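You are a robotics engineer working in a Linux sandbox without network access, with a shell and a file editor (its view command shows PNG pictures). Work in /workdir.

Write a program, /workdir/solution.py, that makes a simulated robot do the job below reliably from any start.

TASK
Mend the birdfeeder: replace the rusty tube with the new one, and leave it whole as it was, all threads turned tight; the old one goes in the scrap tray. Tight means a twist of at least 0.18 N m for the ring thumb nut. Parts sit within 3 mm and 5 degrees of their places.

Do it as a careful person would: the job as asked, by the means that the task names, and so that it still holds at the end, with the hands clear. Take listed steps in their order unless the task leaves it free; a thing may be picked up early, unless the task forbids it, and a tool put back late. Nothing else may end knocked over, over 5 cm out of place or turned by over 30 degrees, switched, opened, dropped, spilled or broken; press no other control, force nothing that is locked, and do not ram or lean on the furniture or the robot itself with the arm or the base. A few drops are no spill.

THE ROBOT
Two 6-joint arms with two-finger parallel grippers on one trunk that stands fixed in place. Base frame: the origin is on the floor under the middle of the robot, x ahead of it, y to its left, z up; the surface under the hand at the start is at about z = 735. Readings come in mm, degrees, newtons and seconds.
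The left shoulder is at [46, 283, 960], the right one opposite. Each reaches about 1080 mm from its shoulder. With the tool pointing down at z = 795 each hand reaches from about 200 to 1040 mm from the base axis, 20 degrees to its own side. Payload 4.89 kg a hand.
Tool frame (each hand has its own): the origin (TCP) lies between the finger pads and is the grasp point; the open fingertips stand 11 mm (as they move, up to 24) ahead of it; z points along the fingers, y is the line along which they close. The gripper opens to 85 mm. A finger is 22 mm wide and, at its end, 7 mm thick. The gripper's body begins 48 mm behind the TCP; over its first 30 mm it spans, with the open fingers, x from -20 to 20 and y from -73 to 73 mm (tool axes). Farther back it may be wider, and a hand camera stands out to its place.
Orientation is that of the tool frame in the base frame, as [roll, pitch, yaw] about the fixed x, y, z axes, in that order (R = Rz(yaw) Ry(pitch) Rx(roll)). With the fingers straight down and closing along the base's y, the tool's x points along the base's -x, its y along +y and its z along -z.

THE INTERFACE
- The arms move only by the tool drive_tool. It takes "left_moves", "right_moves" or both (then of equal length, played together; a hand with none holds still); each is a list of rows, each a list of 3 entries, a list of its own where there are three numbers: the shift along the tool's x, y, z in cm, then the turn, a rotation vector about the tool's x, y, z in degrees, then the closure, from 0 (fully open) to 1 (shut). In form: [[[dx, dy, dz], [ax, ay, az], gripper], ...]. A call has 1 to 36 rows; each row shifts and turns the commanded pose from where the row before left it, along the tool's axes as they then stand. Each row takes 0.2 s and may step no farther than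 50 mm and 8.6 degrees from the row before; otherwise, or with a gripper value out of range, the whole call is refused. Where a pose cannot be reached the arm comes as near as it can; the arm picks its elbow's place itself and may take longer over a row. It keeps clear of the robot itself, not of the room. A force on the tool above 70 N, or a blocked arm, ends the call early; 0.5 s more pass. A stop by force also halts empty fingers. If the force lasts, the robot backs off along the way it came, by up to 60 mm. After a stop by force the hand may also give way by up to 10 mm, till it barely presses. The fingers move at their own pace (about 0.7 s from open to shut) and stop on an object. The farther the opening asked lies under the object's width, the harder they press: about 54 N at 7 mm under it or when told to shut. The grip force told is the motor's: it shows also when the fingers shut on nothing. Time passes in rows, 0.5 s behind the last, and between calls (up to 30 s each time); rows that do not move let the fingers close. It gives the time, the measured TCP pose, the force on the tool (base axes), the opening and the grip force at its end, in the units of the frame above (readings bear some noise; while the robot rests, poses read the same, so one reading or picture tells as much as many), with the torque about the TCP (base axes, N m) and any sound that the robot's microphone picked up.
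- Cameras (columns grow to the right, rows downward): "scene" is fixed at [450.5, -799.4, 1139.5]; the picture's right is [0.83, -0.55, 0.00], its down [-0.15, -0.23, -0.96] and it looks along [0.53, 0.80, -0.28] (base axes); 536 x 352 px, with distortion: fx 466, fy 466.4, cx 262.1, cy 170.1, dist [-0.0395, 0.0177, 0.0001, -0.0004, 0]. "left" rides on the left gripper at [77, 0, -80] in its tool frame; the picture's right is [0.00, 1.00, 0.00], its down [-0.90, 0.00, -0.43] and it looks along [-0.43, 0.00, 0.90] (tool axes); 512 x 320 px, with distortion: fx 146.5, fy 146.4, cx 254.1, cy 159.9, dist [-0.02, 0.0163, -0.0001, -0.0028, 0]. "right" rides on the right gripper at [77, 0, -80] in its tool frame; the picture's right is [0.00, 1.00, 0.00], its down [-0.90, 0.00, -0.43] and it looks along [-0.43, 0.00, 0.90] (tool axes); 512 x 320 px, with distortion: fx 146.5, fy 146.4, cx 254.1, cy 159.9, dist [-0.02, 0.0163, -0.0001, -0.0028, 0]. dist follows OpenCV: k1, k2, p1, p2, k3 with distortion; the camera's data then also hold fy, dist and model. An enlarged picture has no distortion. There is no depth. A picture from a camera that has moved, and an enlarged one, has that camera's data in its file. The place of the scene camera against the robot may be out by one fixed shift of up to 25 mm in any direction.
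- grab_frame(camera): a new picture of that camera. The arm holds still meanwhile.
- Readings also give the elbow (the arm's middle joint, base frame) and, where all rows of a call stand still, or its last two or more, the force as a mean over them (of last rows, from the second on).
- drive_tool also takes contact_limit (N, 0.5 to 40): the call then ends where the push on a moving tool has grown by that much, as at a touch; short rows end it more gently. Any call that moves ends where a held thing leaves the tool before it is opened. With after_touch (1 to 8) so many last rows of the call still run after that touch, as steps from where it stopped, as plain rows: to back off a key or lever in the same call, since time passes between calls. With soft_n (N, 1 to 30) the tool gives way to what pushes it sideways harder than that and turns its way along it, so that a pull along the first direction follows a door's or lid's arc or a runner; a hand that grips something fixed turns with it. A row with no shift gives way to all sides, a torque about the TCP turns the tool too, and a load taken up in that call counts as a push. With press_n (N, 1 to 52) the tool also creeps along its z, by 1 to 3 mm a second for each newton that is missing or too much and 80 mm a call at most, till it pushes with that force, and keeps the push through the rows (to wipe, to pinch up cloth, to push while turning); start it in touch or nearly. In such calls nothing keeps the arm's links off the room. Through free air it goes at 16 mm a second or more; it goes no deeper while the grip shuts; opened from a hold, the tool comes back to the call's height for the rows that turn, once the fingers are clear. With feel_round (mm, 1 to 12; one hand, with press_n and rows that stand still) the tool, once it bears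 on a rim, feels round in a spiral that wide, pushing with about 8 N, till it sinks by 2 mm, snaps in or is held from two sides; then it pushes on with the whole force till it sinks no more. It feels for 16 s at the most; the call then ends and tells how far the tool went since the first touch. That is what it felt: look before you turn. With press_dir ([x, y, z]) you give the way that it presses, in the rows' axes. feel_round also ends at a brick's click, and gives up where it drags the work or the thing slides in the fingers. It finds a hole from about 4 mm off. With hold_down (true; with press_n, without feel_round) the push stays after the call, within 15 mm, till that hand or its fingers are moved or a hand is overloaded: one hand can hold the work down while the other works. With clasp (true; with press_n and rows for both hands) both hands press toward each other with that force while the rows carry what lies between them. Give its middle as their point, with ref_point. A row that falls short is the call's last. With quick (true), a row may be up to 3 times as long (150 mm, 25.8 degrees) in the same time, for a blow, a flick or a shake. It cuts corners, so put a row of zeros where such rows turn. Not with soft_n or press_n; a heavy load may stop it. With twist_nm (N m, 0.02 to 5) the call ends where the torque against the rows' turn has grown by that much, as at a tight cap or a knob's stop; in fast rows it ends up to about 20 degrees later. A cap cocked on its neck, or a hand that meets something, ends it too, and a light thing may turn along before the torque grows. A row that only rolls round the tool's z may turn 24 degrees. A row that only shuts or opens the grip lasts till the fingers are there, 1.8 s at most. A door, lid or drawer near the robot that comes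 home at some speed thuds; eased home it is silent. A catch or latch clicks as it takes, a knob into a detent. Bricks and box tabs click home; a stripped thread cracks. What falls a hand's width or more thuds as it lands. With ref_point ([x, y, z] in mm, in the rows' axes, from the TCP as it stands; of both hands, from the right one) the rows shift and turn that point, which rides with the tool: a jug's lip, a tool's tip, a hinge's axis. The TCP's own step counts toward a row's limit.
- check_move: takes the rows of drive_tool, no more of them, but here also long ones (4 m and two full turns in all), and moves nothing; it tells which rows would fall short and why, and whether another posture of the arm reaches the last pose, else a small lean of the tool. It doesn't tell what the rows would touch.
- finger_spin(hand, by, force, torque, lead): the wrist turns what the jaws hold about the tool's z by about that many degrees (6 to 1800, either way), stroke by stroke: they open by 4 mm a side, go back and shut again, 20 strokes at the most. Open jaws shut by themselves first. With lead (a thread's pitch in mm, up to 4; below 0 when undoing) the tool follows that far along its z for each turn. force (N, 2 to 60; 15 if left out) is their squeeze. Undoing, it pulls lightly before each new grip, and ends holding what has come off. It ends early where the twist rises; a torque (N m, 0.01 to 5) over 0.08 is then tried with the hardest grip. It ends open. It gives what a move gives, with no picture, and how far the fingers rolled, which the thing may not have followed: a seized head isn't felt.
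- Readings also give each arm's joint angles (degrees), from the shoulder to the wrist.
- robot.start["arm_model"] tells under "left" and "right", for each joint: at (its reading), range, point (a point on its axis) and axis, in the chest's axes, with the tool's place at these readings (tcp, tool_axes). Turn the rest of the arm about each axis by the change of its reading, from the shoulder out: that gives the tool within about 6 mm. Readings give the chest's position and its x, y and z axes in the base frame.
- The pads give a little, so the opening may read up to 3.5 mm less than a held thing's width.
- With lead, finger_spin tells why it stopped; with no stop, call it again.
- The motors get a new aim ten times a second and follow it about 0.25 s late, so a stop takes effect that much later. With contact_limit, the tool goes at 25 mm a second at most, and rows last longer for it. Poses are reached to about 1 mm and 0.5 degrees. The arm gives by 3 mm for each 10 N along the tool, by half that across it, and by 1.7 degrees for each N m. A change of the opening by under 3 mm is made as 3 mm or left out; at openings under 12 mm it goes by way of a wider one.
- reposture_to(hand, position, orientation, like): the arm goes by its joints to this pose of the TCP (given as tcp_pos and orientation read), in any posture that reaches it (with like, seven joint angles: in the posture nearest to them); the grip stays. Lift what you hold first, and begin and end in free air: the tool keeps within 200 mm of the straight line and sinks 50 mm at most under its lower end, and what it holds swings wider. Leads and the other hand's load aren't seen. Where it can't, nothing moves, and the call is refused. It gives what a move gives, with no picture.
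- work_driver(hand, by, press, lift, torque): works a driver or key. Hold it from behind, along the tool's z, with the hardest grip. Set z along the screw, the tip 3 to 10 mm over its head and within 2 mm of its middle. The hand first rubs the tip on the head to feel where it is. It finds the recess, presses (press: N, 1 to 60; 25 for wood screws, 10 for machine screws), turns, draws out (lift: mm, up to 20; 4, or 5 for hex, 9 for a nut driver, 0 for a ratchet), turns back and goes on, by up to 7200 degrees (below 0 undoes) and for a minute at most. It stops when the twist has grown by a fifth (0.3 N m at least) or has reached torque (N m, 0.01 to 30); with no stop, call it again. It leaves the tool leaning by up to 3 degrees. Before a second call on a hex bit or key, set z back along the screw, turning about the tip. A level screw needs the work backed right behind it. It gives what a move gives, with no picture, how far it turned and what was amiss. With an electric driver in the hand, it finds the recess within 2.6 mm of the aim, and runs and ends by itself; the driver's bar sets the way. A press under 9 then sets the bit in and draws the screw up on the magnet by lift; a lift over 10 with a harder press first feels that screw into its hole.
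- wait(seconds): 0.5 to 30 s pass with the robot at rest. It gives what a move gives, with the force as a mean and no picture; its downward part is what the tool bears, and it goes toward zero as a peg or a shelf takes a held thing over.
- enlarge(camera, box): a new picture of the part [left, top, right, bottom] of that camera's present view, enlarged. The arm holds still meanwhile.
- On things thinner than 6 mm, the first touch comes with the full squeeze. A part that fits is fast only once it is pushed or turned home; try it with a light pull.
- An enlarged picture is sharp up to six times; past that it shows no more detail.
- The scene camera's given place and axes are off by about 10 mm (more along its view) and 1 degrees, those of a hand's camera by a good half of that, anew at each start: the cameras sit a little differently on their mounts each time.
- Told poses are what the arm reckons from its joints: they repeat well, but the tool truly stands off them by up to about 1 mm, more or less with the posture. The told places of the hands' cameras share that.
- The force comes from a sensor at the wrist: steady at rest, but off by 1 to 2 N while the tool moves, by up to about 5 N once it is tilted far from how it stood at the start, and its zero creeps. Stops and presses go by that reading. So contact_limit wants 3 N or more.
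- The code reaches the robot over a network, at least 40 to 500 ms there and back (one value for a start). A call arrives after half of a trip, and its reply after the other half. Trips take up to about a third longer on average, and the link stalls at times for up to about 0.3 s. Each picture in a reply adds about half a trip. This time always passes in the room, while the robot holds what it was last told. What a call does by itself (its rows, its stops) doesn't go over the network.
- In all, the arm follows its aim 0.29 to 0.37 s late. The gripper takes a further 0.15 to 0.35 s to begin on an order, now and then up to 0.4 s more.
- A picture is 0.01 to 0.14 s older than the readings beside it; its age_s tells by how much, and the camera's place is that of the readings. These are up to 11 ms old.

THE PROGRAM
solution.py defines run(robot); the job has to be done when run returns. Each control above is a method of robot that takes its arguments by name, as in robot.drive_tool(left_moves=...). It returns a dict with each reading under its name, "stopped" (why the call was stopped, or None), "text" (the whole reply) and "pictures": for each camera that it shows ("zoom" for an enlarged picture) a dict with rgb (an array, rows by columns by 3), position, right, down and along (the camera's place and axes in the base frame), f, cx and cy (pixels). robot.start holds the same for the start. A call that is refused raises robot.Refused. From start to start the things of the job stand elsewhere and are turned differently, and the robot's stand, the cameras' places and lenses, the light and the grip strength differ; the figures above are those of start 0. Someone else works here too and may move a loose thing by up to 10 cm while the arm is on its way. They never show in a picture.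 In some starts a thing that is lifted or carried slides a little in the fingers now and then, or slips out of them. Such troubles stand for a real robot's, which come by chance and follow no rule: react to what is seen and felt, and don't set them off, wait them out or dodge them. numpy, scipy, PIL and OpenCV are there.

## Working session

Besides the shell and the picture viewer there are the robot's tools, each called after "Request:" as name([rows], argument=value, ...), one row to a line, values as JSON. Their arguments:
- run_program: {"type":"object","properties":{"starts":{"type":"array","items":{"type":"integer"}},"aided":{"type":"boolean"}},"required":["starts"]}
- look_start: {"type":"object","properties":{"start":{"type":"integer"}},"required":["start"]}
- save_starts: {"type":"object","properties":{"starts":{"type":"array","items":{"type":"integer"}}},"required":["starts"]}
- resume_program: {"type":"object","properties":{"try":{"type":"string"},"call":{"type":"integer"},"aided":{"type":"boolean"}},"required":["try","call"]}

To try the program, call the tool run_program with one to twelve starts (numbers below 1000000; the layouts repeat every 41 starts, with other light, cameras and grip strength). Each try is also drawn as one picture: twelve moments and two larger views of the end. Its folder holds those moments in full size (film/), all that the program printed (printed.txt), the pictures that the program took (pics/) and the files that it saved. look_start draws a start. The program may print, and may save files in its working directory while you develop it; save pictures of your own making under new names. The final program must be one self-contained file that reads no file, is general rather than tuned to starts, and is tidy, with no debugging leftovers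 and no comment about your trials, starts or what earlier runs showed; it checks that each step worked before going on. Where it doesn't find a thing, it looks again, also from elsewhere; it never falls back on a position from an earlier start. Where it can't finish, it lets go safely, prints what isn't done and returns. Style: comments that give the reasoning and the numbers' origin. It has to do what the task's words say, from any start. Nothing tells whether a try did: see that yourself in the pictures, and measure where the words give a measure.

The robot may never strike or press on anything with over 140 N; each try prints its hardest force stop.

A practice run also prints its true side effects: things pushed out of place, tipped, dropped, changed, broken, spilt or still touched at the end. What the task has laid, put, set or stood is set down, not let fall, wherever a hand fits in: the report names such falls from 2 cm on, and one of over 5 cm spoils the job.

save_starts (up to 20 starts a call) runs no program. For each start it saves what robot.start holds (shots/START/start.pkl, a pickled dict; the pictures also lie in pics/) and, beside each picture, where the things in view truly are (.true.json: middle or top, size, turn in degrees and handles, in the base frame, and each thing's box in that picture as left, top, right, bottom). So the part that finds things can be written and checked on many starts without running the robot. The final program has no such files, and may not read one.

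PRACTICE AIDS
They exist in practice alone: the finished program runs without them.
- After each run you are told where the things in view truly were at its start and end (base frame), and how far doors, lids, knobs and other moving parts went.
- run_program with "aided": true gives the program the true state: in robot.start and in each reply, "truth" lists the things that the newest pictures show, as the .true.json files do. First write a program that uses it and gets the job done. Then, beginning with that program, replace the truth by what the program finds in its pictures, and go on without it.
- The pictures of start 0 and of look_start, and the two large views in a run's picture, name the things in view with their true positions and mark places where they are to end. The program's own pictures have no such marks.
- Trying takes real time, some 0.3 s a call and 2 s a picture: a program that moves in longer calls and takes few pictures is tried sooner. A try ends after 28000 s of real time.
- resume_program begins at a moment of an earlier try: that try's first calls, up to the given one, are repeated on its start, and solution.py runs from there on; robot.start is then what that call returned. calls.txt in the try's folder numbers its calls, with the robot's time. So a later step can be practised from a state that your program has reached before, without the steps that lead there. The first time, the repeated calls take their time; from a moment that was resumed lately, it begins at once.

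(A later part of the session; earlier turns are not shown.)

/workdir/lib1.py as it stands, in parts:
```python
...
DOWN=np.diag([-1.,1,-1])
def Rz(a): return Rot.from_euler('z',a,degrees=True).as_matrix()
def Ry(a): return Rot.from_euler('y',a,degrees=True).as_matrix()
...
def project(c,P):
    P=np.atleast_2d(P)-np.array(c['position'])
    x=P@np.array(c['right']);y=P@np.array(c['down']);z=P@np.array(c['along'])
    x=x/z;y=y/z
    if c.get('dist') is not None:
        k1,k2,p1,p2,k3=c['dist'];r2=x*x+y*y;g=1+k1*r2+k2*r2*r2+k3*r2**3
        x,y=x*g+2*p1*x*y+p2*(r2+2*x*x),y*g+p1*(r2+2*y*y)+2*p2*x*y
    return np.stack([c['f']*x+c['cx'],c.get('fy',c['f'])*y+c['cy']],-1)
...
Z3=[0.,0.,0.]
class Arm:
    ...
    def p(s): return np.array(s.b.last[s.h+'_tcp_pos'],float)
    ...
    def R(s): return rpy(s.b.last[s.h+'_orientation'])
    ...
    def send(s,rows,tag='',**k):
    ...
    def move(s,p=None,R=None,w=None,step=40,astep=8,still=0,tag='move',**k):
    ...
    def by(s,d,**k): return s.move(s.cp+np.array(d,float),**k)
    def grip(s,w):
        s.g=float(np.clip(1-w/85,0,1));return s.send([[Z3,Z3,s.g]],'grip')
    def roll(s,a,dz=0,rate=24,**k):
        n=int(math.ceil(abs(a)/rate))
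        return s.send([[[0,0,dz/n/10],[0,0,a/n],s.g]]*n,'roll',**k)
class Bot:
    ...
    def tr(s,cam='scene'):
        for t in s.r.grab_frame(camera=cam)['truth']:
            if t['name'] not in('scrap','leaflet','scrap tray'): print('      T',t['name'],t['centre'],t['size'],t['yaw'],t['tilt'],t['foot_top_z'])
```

View /workdir/v/a.png

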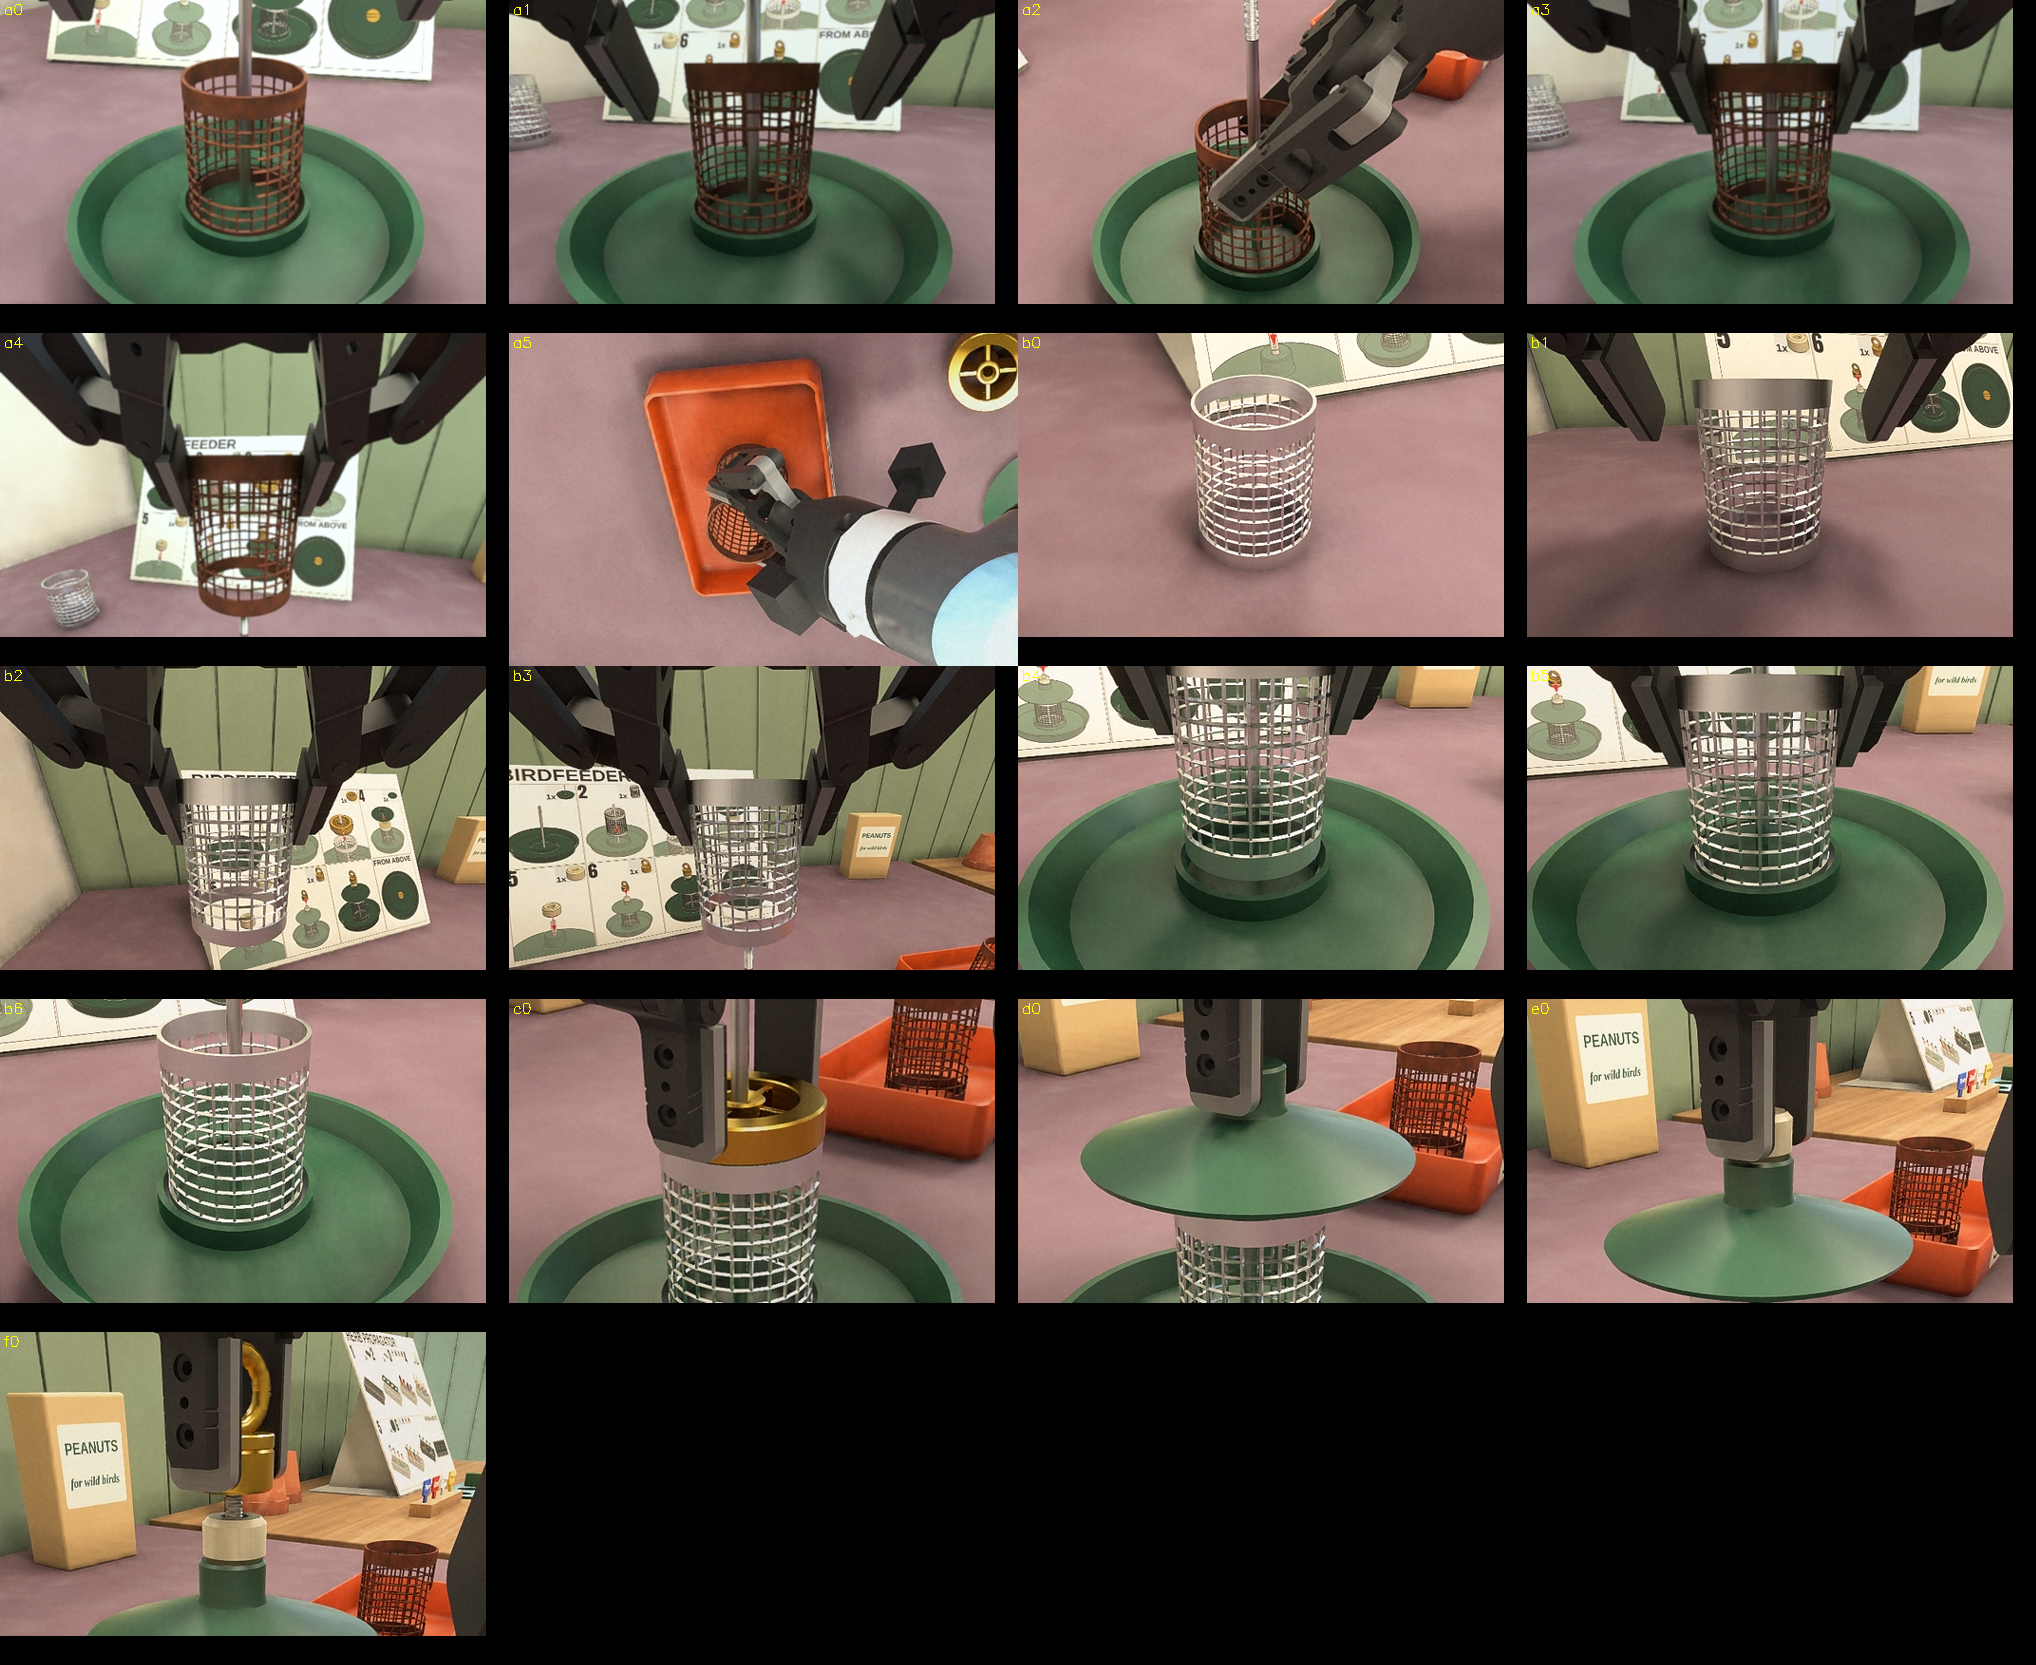

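```bash
cd /workdir; tail -1 runs/009_start3/calls.txt; cat lib1.py > solution.py; cat >> solution.py <<'E'
def run(robot):
    b=Bot(robot);L,R=b.L,b.R
    F=np.array([750,100,735.])
    R.move([750,100,906.4])
    R.roll(-160-R.j7)
    R.by([0,0,-1.5],still=2)
    for k in range(7):
        st=R.roll(320,dz=2*320/360,twist_nm=0.12)
        b.tr('left')
        if st: break
        if k==0:
            z=R.cp[2];R.by([0,0,4],step=1,contact_limit=4,tag='pull');R.move([750,100,z])
        R.grip(40);R.roll(-160-R.j7);R.grip(0)
    R.grip(40);R.roll(-60-R.j7);R.grip(0)
    for k in range(20):
        R.send([[Z3,[0,0,3],1],[Z3,Z3,1]],'t')
        if k%4==3: b.tr('left')
    b.tr('left')
    R.grip(40)
E
```

```text
247 287.7 s grab_frame
```

Request:
resume_program(try="009_start3", call=247, aided=true)

```text
start 3: the program ran to its end; ended at 370 s after 57 calls; force stops 0; side effects: none; picture: runs/010_start3/film.png
truly, at the start (base frame, mm): new tube middle [818.0, 398.0, 771.0], turned -45.0 degrees; feeder roof middle [750.0, 100.0, 844.0], turned -90.0 degrees; spacer bead middle [750.0, 100.0, 866.0], turned -90.0 degrees; ring thumb nut middle [750.0, 100.0, 893.0], turned -90.0 degrees; rusty tube middle [750.0, 100.0, 782.0], turned -90.0 degrees; scrap top [775.0, -190.0, 739.0], turned -90.0 degrees; scrap tray middle [775.0, -190.0, 752.0], turned -90.0 degrees
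truly, at the end (base frame, mm): new tube middle [749.0, 100.0, 782.0], turned -44.0 degrees; feeder roof middle [750.0, 100.0, 844.0], turned -90.0 degrees; spacer bead middle [749.0, 100.0, 866.0], turned -93.0 degrees; ring thumb nut middle [749.0, 100.0, 893.0], turned -156.0 degrees; rusty tube middle [776.0, -190.0, 775.0], turned -90.0 degrees; scrap top [775.0, -190.0, 739.0], turned -90.0 degrees; birdfeeder dish middle [749.0, 100.0, 809.0], turned -89.0 degrees; scrap tray middle [775.0, -190.0, 752.0], turned -90.0 degrees; leaflet middle [1068.0, 224.0, 868.0], turned -80.0 degrees
0, 782.0] [54.0, 54.0, 72.0] -44.0 0 [746.0, 818.0]
      T brass collar [749.0, 100.0, 820.0] [55.0, 55.0, 19.0] -89.0 0 [811.0, 830.0]
      T feeder roof [750.0, 100.0, 844.0] [110.0, 110.0, 29.0] -90.0 0 [830.0, 859.0]
      T spacer bead [749.0, 100.0, 866.0] [21.0, 22.0, 14.0] -92.0 0 [859.0, 873.0]
      T ring thumb nut [749.0, 100.0, 893.0] [29.0, 26.0, 40.0] -154.0 0 [873.0, 913.0]
      T rusty tube [776.0, -190.0, 775.0] [54.0, 54.0, 72.0] -90.0 0 [739.0, 811.0]
      T birdfeeder dish [749.0, 100.0, 809.0] [158.0, 162.0, 148.0] -89.0 0 [735.0, 882.0]
 364.3 r t        p [748.8  99.7 898.1] e [-1.5 -0.1 -0.3] o [179.9, 0.0, -141.6] F [ 0.6 -1.3  0.2] M [0.07 0.06 0.52] w 25.2 gf 41.9 j7 -10.3 
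 365.5 r t        p [748.8  99.7 898.1] e [-1.5 -0.1 -0.3] o [179.9, 0.0, -144.8] F [-0.3 -0.5  0.3] M [ 0.08 -0.03  0.54] w 25.5 gf 42.1 j7 -7.1 
 366.6 r t        p [748.8  99.8 898. ] e [-1.5  0.  -0.4] o [179.9, 0.0, -147.9] F [ 0.4 -0.5 -0.1] M [0.06 0.04 0.46] w 25.5 gf 42.3 j7 -4.0 
 367.8 r t        p [748.8  99.8 898. ] e [-1.5  0.  -0.4] o [179.9, 0.0, -150.9] F [ 0.5 -0.2  0.6] M [-0.04 -0.01  0.42] w 25.8 gf 41.6 j7 -1.0 
      T new tube [749.0, 100.0, 782.0] [54.0, 54.0, 72.0] -44.0 0 [746.0, 818.0]
      T brass collar [749.0, 100.0, 820.0] [55.0, 55.0, 19.0] -90.0 0 [811.0, 830.0]
      T feeder roof [750.0, 100.0, 844.0] [110.0, 110.0, 29.0] -90.0 0 [830.0, 859.0]
      T spacer bead [749.0, 100.0, 866.0] [21.0, 22.0, 14.0] -93.0 0 [859.0, 873.0]
      T ring thumb nut [749.0, 100.0, 893.0] [29.0, 26.0, 40.0] -156.0 0 [873.0, 913.0]
      T rusty tube [776.0, -190.0, 775.0] [54.0, 54.0, 72.0] -90.0 0 [739.0, 811.0]
      T birdfeeder dish [749.0, 100.0, 809.0] [158.0, 162.0, 148.0] -89.0 0 [735.0, 882.0]
      T new tube [749.0, 100.0, 782.0] [54.0, 54.0, 72.0] -44.0 0 [746.0, 818.0]
      T brass collar [749.0, 100.0, 820.0] [55.0, 55.0, 19.0] -90.0 0 [811.0, 830.0]
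      T feeder roof [750.0, 100.0, 844.0] [110.0, 110.0, 29.0] -90.0 0 [830.0, 859.0]
      T spacer bead [749.0, 100.0, 866.0] [21.0, 22.0, 14.0] -93.0 0 [859.0, 873.0]
      T ring thumb nut [749.0, 100.0, 893.0] [29.0, 26.0, 40.0] -156.0 0 [873.0, 913.0]
      T rusty tube [776.0, -190.0, 775.0] [54.0, 54.0, 72.0] -90.0 0 [739.0, 811.0]
      T birdfeeder dish [749.0, 100.0, 809.0] [158.0, 162.0, 148.0] -89.0 0 [735.0, 882.0]
 369.6 r grip     p [748.8  99.8 898. ] e [-1.5  0.  -0.4] o [179.9, 0.0, -151.6] F [-0.33 -0.13  0.61] M [ 0.06 -0.05  0.02] w 40.1 gf 0.1 j7 -0.4
```

```bash
cd /workdir; R=$(ls -d runs/* | tail -1); grep -vE "T (rusty|new|spacer|brass|feeder)" $R/printed.txt | cut -c1-230
```

```text
 288.7 r move     p [750.8 100.3 906.8] e [0.8 0.3 0.4] o [-179.8, 0.3, -179.8] F [2.9 0.  0.1] M [ 0.06 -0.04  0.03] w 25.5 gf 42.1 j7 27.9 
 291.1 r roll     p [749.5 100.  906.8] e [-0.5  0.   0.4] o [179.9, -0.2, 8.3] F [0.  0.5 0.8] M [ 0.06 -0.01 -0.16] w 25.5 gf 41.8 j7 -160.1 
 292.4 r move     p [749.5 100.  906.8] e [-0.5  0.   1.9] o [179.9, -0.2, 8.3] F [-0.14  0.16  2.83] M [ 0.    0.   -0.09] w 25.5 gf 42.2 j7 -160.2 
 296.4 r roll     p [749.2 100.3 905. ] e [-0.8  0.3  1.9] o [180.0, -0.1, 48.4] F [1.3 2.9 2.9] M [ 0.07 -0.07  0.04] w 25.5 gf 42.0 j7 159.7 
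      T ring thumb nut [749.0, 100.0, 899.0] [29.0, 26.0, 40.0] -75.0 0 [879.0, 919.0]
      T birdfeeder dish [749.0, 100.0, 809.0] [158.0, 162.0, 148.0] -89.0 0 [735.0, 883.0]
 298.2 r pull     p [749.2 100.3 905. ] e [0. 0. 0.] o [180.0, 0.0, 48.5] F [-0.3  0.2  0.3] M [ 0.06 -0.03 -0.02] w 25.5 gf 41.8 j7 159.6 stopped in row 4 (right hand): the force on the tool changed by as much as was asked; the 
 299.1 r move     p [749.3 100.3 905. ] e [-0.7  0.3  1.9] o [-180.0, -0.1, 48.1] F [-2.2  2.2  2.2] M [0.05 0.01 0.04] w 25.5 gf 41.4 j7 160.0 
 300.9 r grip     p [749.3 100.3 905. ] e [-0.7  0.3  1.9] o [179.9, -0.1, 48.1] F [-0.3  -0.06  0.58] M [0.06 0.01 0.01] w 40.5 gf 0.0 j7 160.1 
 304.5 r roll     p [750.   99.6 903.4] e [ 0.  -0.4  0.3] o [-180.0, -0.3, 8.1] F [ 0.1 -0.1  0.2] M [0.03 0.02 0.01] w 40.5 gf 0.0 j7 -160.0 
 305.9 r grip     p [750.  100.1 903.6] e [0.  0.1 0.5] o [-179.9, -0.3, 8.1] F [0.01 1.29 0.28] M [0.08 0.   0.01] w 26.5 gf 41.9 j7 -160.0 
 309.4 r roll     p [749.8 100.8 901.9] e [-0.2  0.8  0.6] o [-180.0, -0.1, 48.0] F [-2.2  1.3  0.7] M [ 0.23 -0.1   0.04] w 26.5 gf 42.2 j7 160.1 
      T ring thumb nut [749.0, 100.0, 898.0] [29.0, 26.0, 40.0] -36.0 0 [877.0, 918.0]
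      T birdfeeder dish [749.0, 100.0, 809.0] [158.0, 162.0, 148.0] -89.0 0 [735.0, 882.0]
 311.0 r grip     p [749.9  99.4 901.8] e [-0.1 -0.6  0.5] o [-179.9, -0.1, 48.0] F [-0.8   0.56  0.14] M [ 0.03 -0.1   0.01] w 40.1 gf 0.2 j7 160.1 
 314.5 r roll     p [749.9  99.3 901.9] e [-0.1 -0.7  0.6] o [-180.0, -0.2, 8.2] F [-0.6  0.1  0.3] M [-0.02 -0.09  0.02] w 40.1 gf 0.1 j7 -160.2 
 316.1 r grip     p [749.8 100.2 902. ] e [-0.2  0.2  0.7] o [-179.9, -0.2, 8.3] F [-0.12  1.47  0.17] M [-0.01  0.02  0.01] w 25.5 gf 41.8 j7 -160.2 
 319.6 r roll     p [749.5 100.6 900. ] e [-0.5  0.6  0.4] o [180.0, -0.2, 48.1] F [-1.6  2.   0.6] M [0.15 0.15 0.05] w 25.5 gf 42.3 j7 160.0 
      T ring thumb nut [749.0, 100.0, 896.0] [29.0, 26.0, 40.0] 4.0 0 [876.0, 916.0]
      T birdfeeder dish [749.0, 100.0, 809.0] [158.0, 162.0, 148.0] -89.0 0 [735.0, 882.0]
 321.2 r grip     p [750.6  99.5 900.2] e [ 0.6 -0.5  0.6] o [180.0, -0.3, 48.0] F [-0.75  0.47  0.2 ] M [ 0.01 -0.05  0.01] w 39.4 gf 0.0 j7 160.0 
 324.7 r roll     p [750.3  99.4 900.2] e [ 0.3 -0.6  0.6] o [180.0, -0.2, 8.3] F [-0.5 -0.3  0.3] M [ 0.05 -0.07  0.03] w 39.4 gf 0.0 j7 -160.2 
 326.1 r grip     p [750.1 100.1 900.5] e [0.1 0.1 0.9] o [-179.9, -0.3, 8.3] F [-0.24  1.51  0.27] M [ 0.05 -0.08  0.02] w 25.8 gf 41.4 j7 -160.2 
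 329.6 r roll     p [750.1 100.8 898.7] e [0.1 0.8 0.9] o [-179.9, -0.2, 48.0] F [-1.7  1.5  0.2] M [ 0.11 -0.06  0.05] w 25.8 gf 42.3 j7 160.1 
      T ring thumb nut [749.0, 100.0, 894.0] [29.0, 26.0, 40.0] 43.0 0 [874.0, 914.0]
      T birdfeeder dish [749.0, 100.0, 809.0] [158.0, 162.0, 148.0] -89.0 0 [735.0, 883.0]
 331.1 r grip     p [749.9  99.4 899.1] e [-0.1 -0.6  1.3] o [-179.9, -0.2, 47.9] F [-0.63  0.32  0.29] M [ 0.05 -0.07  0.01] w 40.1 gf 0.0 j7 160.1 
 334.7 r roll     p [750.1  99.2 899.1] e [ 0.1 -0.8  1.3] o [179.9, -0.3, 8.1] F [-0.4 -0.5  0.1] M [ 0.08 -0.05  0.01] w 40.1 gf 0.1 j7 -160.0 
 336.3 r grip     p [749.9 100.  899.1] e [-0.1  0.   1.3] o [-180.0, -0.3, 8.1] F [-0.39  1.38  0.33] M [ 0.07 -0.12  0.03] w 25.8 gf 42.0 j7 -160.0 
 338.9 r roll     p [750.3  99.8 898.4] e [0. 0. 0.] o [179.9, 0.2, 177.5] F [3.7 1.8 1.3] M [ 0.01 -0.19  0.04] w 25.5 gf 41.8 j7 30.6 stopped in row 10 (right hand): the torque grew by the amount asked; the commanded pose is
      T ring thumb nut [749.0, 100.0, 893.0] [29.0, 26.0, 40.0] -127.0 0 [873.0, 913.0]
      T birdfeeder dish [749.0, 100.0, 809.0] [158.0, 162.0, 148.0] -89.0 0 [735.0, 883.0]
 340.9 r grip     p [750.3  99.8 898.4] e [0. 0. 0.] o [179.9, 0.2, -179.2] F [-0.16  0.1   0.38] M [ 0.   -0.05  0.02] w 40.5 gf 0.1 j7 27.2 
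 342.4 r roll     p [748.1 100.  898. ] e [-2.2  0.2 -0.4] o [179.7, -0.3, -91.7] F [-0.1 -0.7  0.4] M [0.1  0.   0.03] w 40.5 gf 0.1 j7 -60.1 
 344.0 r grip     p [749.  100.  898.3] e [-1.3  0.2 -0.1] o [179.8, -0.3, -91.7] F [ 1.9  -0.06  0.37] M [ 0.01 -0.12  0.02] w 25.8 gf 41.8 j7 -60.1 
 345.1 r t        p [748.9 100.  898.3] e [-1.4  0.2 -0.1] o [179.8, -0.3, -94.9] F [3.  0.5 0.5] M [0.03 0.   0.07] w 25.8 gf 42.1 j7 -57.0 
 346.3 r t        p [748.9 100.  898.3] e [-1.4  0.2 -0.1] o [179.8, -0.2, -97.5] F [3.9 0.8 0.1] M [0.   0.05 0.09] w 25.8 gf 41.7 j7 -54.3 
 347.4 r t        p [748.9 100.  898.3] e [-1.4  0.2 -0.1] o [179.8, -0.2, -100.6] F [3.3 0.5 0.5] M [0.   0.07 0.09] w 25.8 gf 41.5 j7 -51.3 
 348.6 r t        p [748.9 100.  898.2] e [-1.4  0.2 -0.2] o [179.7, -0.2, -103.5] F [ 3.3 -0.1  0.2] M [0.06 0.09 0.13] w 25.8 gf 42.2 j7 -48.4 
      T ring thumb nut [749.0, 100.0, 893.0] [29.0, 26.0, 40.0] -138.0 0 [873.0, 913.0]
      T birdfeeder dish [749.0, 100.0, 809.0] [158.0, 162.0, 148.0] -89.0 0 [735.0, 883.0]
 349.9 r t        p [748.9  99.9 898.2] e [-1.4  0.1 -0.2] o [179.7, -0.2, -106.5] F [3.6 0.6 0.8] M [0.05 0.06 0.16] w 25.8 gf 41.2 j7 -45.4 
 351.1 r t        p [748.9  99.9 898.2] e [-1.4  0.1 -0.2] o [179.7, -0.2, -109.3] F [3.4 0.  0.6] M [ 0.1  -0.01  0.19] w 25.8 gf 41.6 j7 -42.6 
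 352.2 r t        p [748.9  99.9 898.2] e [-1.4  0.1 -0.2] o [179.7, -0.1, -112.1] F [3.2 0.2 0.4] M [ 0.   -0.06  0.27] w 25.8 gf 42.2 j7 -39.8 
 353.4 r t        p [748.8  99.8 898.2] e [-1.5  0.  -0.2] o [179.9, 0.1, -115.3] F [ 2.4 -0.4  0.2] M [ 0.02 -0.1   0.27] w 25.8 gf 41.9 j7 -36.7 
      T ring thumb nut [749.0, 100.0, 893.0] [29.0, 26.0, 40.0] -147.0 0 [873.0, 913.0]
      T birdfeeder dish [749.0, 100.0, 809.0] [158.0, 162.0, 148.0] -89.0 0 [735.0, 882.0]
 354.7 r t        p [748.7  99.7 898.2] e [-1.6 -0.1 -0.2] o [-180.0, 0.2, -118.3] F [ 2.9 -0.9  0.3] M [ 0.09 -0.02  0.21] w 25.5 gf 42.4 j7 -33.6 
 355.9 r t        p [748.6  99.6 898.2] e [-1.7 -0.2 -0.2] o [179.9, 0.1, -121.4] F [ 2.6 -1.1  0.5] M [ 0.09 -0.04  0.17] w 25.5 gf 41.4 j7 -30.6 
 357.0 r t        p [748.7  99.4 898.1] e [-1.6 -0.4 -0.3] o [179.9, -0.1, -124.7] F [ 0.7 -0.8  0.5] M [0.1  0.03 0.11] w 25.5 gf 41.7 j7 -27.2 
 358.2 r t        p [748.7  99.5 898.1] e [-1.6 -0.3 -0.3] o [179.9, -0.1, -127.6] F [-0.4 -0.8  0.7] M [ 0.08 -0.11  0.13] w 25.2 gf 41.6 j7 -24.3 
      T ring thumb nut [749.0, 100.0, 893.0] [29.0, 26.0, 40.0] -147.0 0 [873.0, 913.0]
      T birdfeeder dish [749.0, 100.0, 809.0] [158.0, 162.0, 148.0] -89.0 0 [735.0, 882.0]
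 359.5 r t        p [748.7  99.6 898.1] e [-1.6 -0.2 -0.3] o [179.9, -0.1, -130.2] F [-0.3  0.   0.5] M [ 0.04 -0.06  0.31] w 25.2 gf 42.2 j7 -21.7 
 360.7 r t        p [748.7  99.6 898.1] e [-1.6 -0.2 -0.3] o [179.9, -0.1, -133.0] F [-0.1 -0.4  0.9] M [ 0.09 -0.03  0.37] w 25.2 gf 41.2 j7 -19.0 
 361.8 r t        p [748.7  99.7 898.1] e [-1.6 -0.1 -0.3] o [179.9, -0.1, -135.9] F [ 0.4 -0.8  1.3] M [0.02 0.05 0.42] w 24.8 gf 42.0 j7 -16.0 
 363.0 r t        p [748.8  99.7 898.1] e [-1.5 -0.1 -0.3] o [179.9, 0.0, -138.7] F [0.6 0.7 0.3] M [0.05 0.07 0.52] w 25.2 gf 41.7 j7 -13.2 
      T ring thumb nut [749.0, 100.0, 893.0] [29.0, 26.0, 40.0] -154.0 0 [873.0, 913.0]
      T birdfeeder dish [749.0, 100.0, 809.0] [158.0, 162.0, 148.0] -89.0 0 [735.0, 882.0]
 364.3 r t        p [748.8  99.7 898.1] e [-1.5 -0.1 -0.3] o [179.9, 0.0, -141.6] F [ 0.6 -1.3  0.2] M [0.07 0.06 0.52] w 25.2 gf 41.9 j7 -10.3 
 365.5 r t        p [748.8  99.7 898.1] e [-1.5 -0.1 -0.3] o [179.9, 0.0, -144.8] F [-0.3 -0.5  0.3] M [ 0.08 -0.03  0.54] w 25.5 gf 42.1 j7 -7.1 
 366.6 r t        p [748.8  99.8 898. ] e [-1.5  0.  -0.4] o [179.9, 0.0, -147.9] F [ 0.4 -0.5 -0.1] M [0.06 0.04 0.46] w 25.5 gf 42.3 j7 -4.0 
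 367.8 r t        p [748.8  99.8 898. ] e [-1.5  0.  -0.4] o [179.9, 0.0, -150.9] F [ 0.5 -0.2  0.6] M [-0.04 -0.01  0.42] w 25.8 gf 41.6 j7 -1.0 
      T ring thumb nut [749.0, 100.0, 893.0] [29.0, 26.0, 40.0] -156.0 0 [873.0, 913.0]
      T birdfeeder dish [749.0, 100.0, 809.0] [158.0, 162.0, 148.0] -89.0 0 [735.0, 882.0]
      T ring thumb nut [749.0, 100.0, 893.0] [29.0, 26.0, 40.0] -156.0 0 [873.0, 913.0]
      T birdfeeder dish [749.0, 100.0, 809.0] [158.0, 162.0, 148.0] -89.0 0 [735.0, 882.0]
 369.6 r grip     p [748.8  99.8 898. ] e [-1.5  0.  -0.4] o [179.9, 0.0, -151.6] F [-0.33 -0.13  0.61] M [ 0.06 -0.05  0.02] w 40.1 gf 0.1 j7 -0.4 
```

```bash
cd /workdir; cat lib1.py > solution.py; cat >> solution.py <<'E'
A=np.array
BASE={'left':A([60,420.]),'right':A([60,-420.])}
def reach(h,p,R):
    W=p-242*R[:,2];d=W[:2]-BASE[h];r=np.linalg.norm(d);s=1 if h=='left' else -1
    a=math.atan2(d[1],d[0])+s*math.asin(133.5/r);f=A([math.cos(a),math.sin(a),0]);n=A([-f[1],f[0],0])
    u=np.cross(R[:,2],n);u/=np.linalg.norm(u);W1=W-100*u
    return 817-math.hypot((W1[:2]-BASE[h])@f[:2],W1[2]-960)
def heading(h,p):
    d=A(p[:2])-BASE[h];s=1 if h=='left' else -1
    return math.degrees(math.atan2(d[1],d[0])+s*math.asin(133.5/np.linalg.norm(d)))
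def ori(yaw,tilt): return Rz(yaw)@Ry(-tilt)@DOWN
class Lost(Exception): pass
def run(robot):
    try: job(robot)
    except Lost as e:
        print('LOST',e)
        robot.wait(seconds=2)
        r=robot.grab_frame(camera='scene');print(r['truth'])
        for c in('left','right'): print(robot.grab_frame(camera=c)['truth'])
def job(robot):
    b=Bot(robot);L,R=b.L,b.R
    mount={}
    for a in(L,R):
        c=robot.start['pictures'][a.h]
        mount[a.h]=(a.R.T@(c['position']-a.p),a.R.T@np.stack([c['right'],c['down'],c['along']],1),c)
    T={}
    def note(rep):
        for t in rep.get('truth') or []:
            o=T.get(t['name']);T[t['name']]=t
            if o and 'centre' in t and t['name'] not in held and np.linalg.norm(A(o['centre'])-t['centre'])>3: print('   MOVED',t['name'],o['centre'],t['centre'],t['yaw'],t['tilt'])
    held=set();note(robot.start)
    def shot(a,P,rad,tag):
        if P is None: rep=robot.grab_frame(camera=a.h);z=rep['pictures'][a.h]
        else:
            t,Q,c=mount[a.h];Q=a.R@Q
            c=dict(c,position=a.p+a.R@t,right=Q[:,0],down=Q[:,1],along=Q[:,2])
            u=project(c,P)[0];r=max(27,rad*c['f']/np.dot(P-c['position'],c['along']))
            box=[max(0,u[0]-r*1.6),max(0,u[1]-r),min(512,u[0]+r*1.6),min(320,u[1]+r)]
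            rep=robot.enlarge(camera=a.h,box=[int(x) for x in box]);z=rep['pictures']['zoom']
        b.n+=1;note(rep)
        pickle.dump(dict(pic=z,hand=a.h,tag=tag,p=a.p,R=a.R,w=a.width,truth=dict(T),keys=list(rep)),open(f's{b.n:03d}_{tag}.pkl','wb'))
        return rep
    def pos(n): return A([*T[n]['centre'][:2],T[n]['foot_top_z'][0]])
    HOME={'left':A([430,370,1120.]),'right':A([430,-390,1120.])}
    def home(a): a.move(A([*a.cp[:2],max(a.cp[2],930)]));a.move(HOME[a.h],DOWN,w=85)
    R.move([600,-200,1100],ori(0,8));L.move([600,250,1100],ori(0,8))
    shot(R,None,0,'surveyR');shot(L,None,0,'surveyL')
    shot(R,A([750,-150,735.]),230,'surveyRz');shot(L,A([750,200,735.]),230,'surveyLz')
    F=pos('feeder roof');F[2]=735
    S,O=(L,R) if F[1]>10 else (R,L)
    print(robot.check_move(right_moves=[[[-80,0,0],Z3,0]]))
    def calib(a):
        hd=heading(a.h,F)
        for i,(roll,tilt,back) in enumerate(((0,22,60),(85,22,60),(-85,22,60),(0,38,0),(150,10,40),(-150,10,40))):
            Q=ori(hd,tilt);p=F+[0,0,150]-Q[:,2]*(50+back)
            while reach(a.h,p,Q)<15: p=p-8*A([math.cos(math.radians(hd)),math.sin(math.radians(hd)),0])
            if i==0: a.move(p,Q)
            else:
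                cur=Rot.from_matrix(ori(hd,last[1]).T@a.cR).as_rotvec(degrees=True)[2]
                a.move(p,Q@Rz(last[0]));a.roll(roll-last[0])
            last=(roll,tilt)
            shot(a,F+[0,0,60],115,f'cal{a.h[0]}{i}')
        a.roll(-last[0])
    home(S);calib(O);home(O);calib(S)
    hd=heading(S.h,F);sg=1 if S.h=='right' else -1
    def inhand(a,n,dz,rad,tag):
        shot(a,a.p+a.R[:,2]*dz,rad,tag);t=T[n]
        print('   INHAND',tag,np.round(a.R.T@(A(t['centre'])-a.p),1),'tilt',t['tilt'],'yaw',t['yaw'],'w',a.width)
        if a.width<10: raise Lost(tag)
    N=pos('new tube')
    cands=[F+[x,y,0] for x in range(-290,-100,20) for y in range(-300,300,20)]
    used=[(N,130),(N-[110,0,0],80),(F,110)]
    def spot(r):
        c=min((c for c in cands if all(np.linalg.norm((c-u)[:2])>ru+r for u,ru in used) and reach(S.h,c+[0,0,170],DOWN)>20),key=lambda c:np.linalg.norm(c-F))
        used.append((c,r+15));return c
    P={'ring thumb nut':(26,138,45,13,40),'spacer bead':(26,124,42,11,40),'feeder roof':(41.5,95,45,55,75),'brass collar':(31,76,78,28,50)}
    D=ori(hd,0)
    S.move(F+[0,0,215]-30*D[:,0]*-1,ori(hd,10),w=45);shot(S,F+[0,0,80],105,'pre_nut')
    F[:2]=pos('feeder roof')[:2]
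    S.move(F+[0,0,190],D);S.move(F+[0,0,164]);shot(S,F+[0,0,150],35,'at_nut');held.add('ring thumb nut')
    for k in range(7):
        S.roll(160-sg*S.j7);S.grip(0);S.roll(-320,dz=-2*320/360)
        z=S.cp[2]
        if k>=3:
            if not S.by([0,0,4],step=1,contact_limit=4,tag='pull'): break
            S.move([F[0],F[1],z])
        S.grip(40)
    S.by([0,0,6]);S.roll(-sg*S.j7)
    for n,(gz,seat,w,r,rad) in P.items():
        k=n.split()[-1];tilt=0 if k=='nut' or reach(S.h,F+[0,0,160+gz],D)>15 else 8
        Q=ori(hd,tilt)
        if k!='nut':
            S.move(A([*S.cp[:2],920]));S.move(F+[0,0,190],Q,w=w);shot(S,F+[0,0,60],100,'pre_'+k)
            S.move(F+[0,0,seat+gz],Q);S.grip(0);held.add(n);inhand(S,n,gz-8,rad,'grip_'+k)
            S.move(F+[0,0,156+gz],step=15)
        inhand(S,n,gz-8,rad,'lift_'+k)
        c=spot(r+10);S.move(c+[0,0,156+gz]);S.move(c+[0,0,gz+10]);inhand(S,n,gz-8,rad,'park_'+k)
        S.by([0,0,-16],step=2,contact_limit=4,tag='down');S.grip(w);S.by([0,0,70]);shot(S,c+[0,0,10],75,'parked_'+k);held.discard(n)
    if S is L: home(L)
    Q=ori(heading('right',F),35);ax=Q[:,2];n='rusty tube'
    G=F+[0,0,68]-ax*8
    R.move(A([*R.cp[:2],max(930,R.cp[2])]),w=85);R.move(G-ax*70+[0,0,70],Q);R.move(G-ax*70);shot(R,F+[0,0,40],85,'pre_old');R.move(G);R.grip(0);held.add(n);inhand(R,n,15,55,'grip_old')
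    R.by([0,0,146],step=15);inhand(R,n,15,55,'lift_old')
    tr=A(T['scrap tray']['centre']);tr[2]=739
    R.move(tr+[0,0,200]-ax*8);shot(R,tr,130,'tray');tr[:2]=T['scrap tray']['centre'][:2]
    R.move(tr+[0,0,67]-ax*8);inhand(R,n,15,55,'park_old');R.by([0,0,-16],step=2,contact_limit=4,tag='down');R.grip(85);R.move(R.cp-ax*70);shot(R,tr+[0,0,30],100,'scrapped');held.discard(n);home(R)
    n='new tube';N=pos(n);Q=ori(heading('left',N),35);ax=Q[:,2]
    L.move(N+[-20,0,190],ori(heading('left',N),15));shot(L,N+[0,0,36],100,'top_new');N=pos(n)
    L.move(N+[0,0,57]-ax*78,Q);shot(L,N+[0,0,36],70,'pre_new');N=pos(n)
    L.move(N+[0,0,57]-ax*78,Q);L.move(N+[0,0,57]-ax*8);shot(L,N+[0,0,36],55,'at_new');L.grip(0);held.add(n);inhand(L,n,15,55,'grip_new')
    L.by([0,0,160],step=20);Q=ori(heading('left',F),35);ax=Q[:,2];L.move(F+[0,0,217]-ax*8,Q);inhand(L,n,15,55,'lift_new');shot(L,F+[0,0,20],110,'over_new')
    L.move(F+[0,0,57+30]-ax*8,step=15);inhand(L,n,35,80,'low_new')
    L.by([0,0,-24],step=2,contact_limit=5,tag='down');L.grip(85);L.move(L.cp-ax*70);shot(L,F+[0,0,40],85,'set_new');held.discard(n)
    if S is R: home(L)
    for n,(gz,seat,w,r,rad) in reversed(P.items()):
        k=n.split()[-1];tilt=0 if k=='nut' or reach(S.h,F+[0,0,160+gz],D)>15 else 8
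        Q=ori(hd,tilt);c=pos(n)
        S.move(A([*S.cp[:2],max(S.cp[2],925)]));S.move(c+[0,0,190],Q,w=w);S.move(c+[0,0,gz+65]);shot(S,c+[0,0,10],75,'find_'+k);c=pos(n)
        S.move(c+[0,0,gz+40]);S.move(c+[0,0,gz]);S.grip(0);held.add(n);inhand(S,n,gz-8,rad,'regrip_'+k)
        S.move(c+[0,0,gz+156]);S.move(F+[0,0,gz+156]);inhand(S,n,gz-8,rad,'over_'+k);shot(S,F+[0,0,60],100,'dish_'+k)
        S.by([0,0,0]);off=pos(n)-S.p;S.move(A([*(F-off)[:2],S.cp[2]]))
        S.by([0,0,seat-156-5],step=5,contact_limit=5,tag='down')
        if k=='nut': break
        S.grip(w);S.move(F+[0,0,190]);shot(S,F+[0,0,60],100,'set_'+k);held.discard(n)
    S.by([0,0,1]);S.roll(-160-sg*S.j7);S.by([0,0,-2])
    for k in range(7):
        st=S.roll(320,dz=2*320/360,twist_nm=0.12)
        if st: break
        S.grip(40);S.roll(-160-sg*S.j7);S.grip(0)
    S.grip(40);S.roll(-100-sg*S.j7);S.grip(0)
    S.roll(100,rate=3,twist_nm=0.3)
    S.grip(45);S.by([0,0,25]);shot(S,F+[0,0,150],35,'end_nut');S.roll(-sg*S.j7);home(S)
    print('DONE',T)
E
```

```text
(no output)
```

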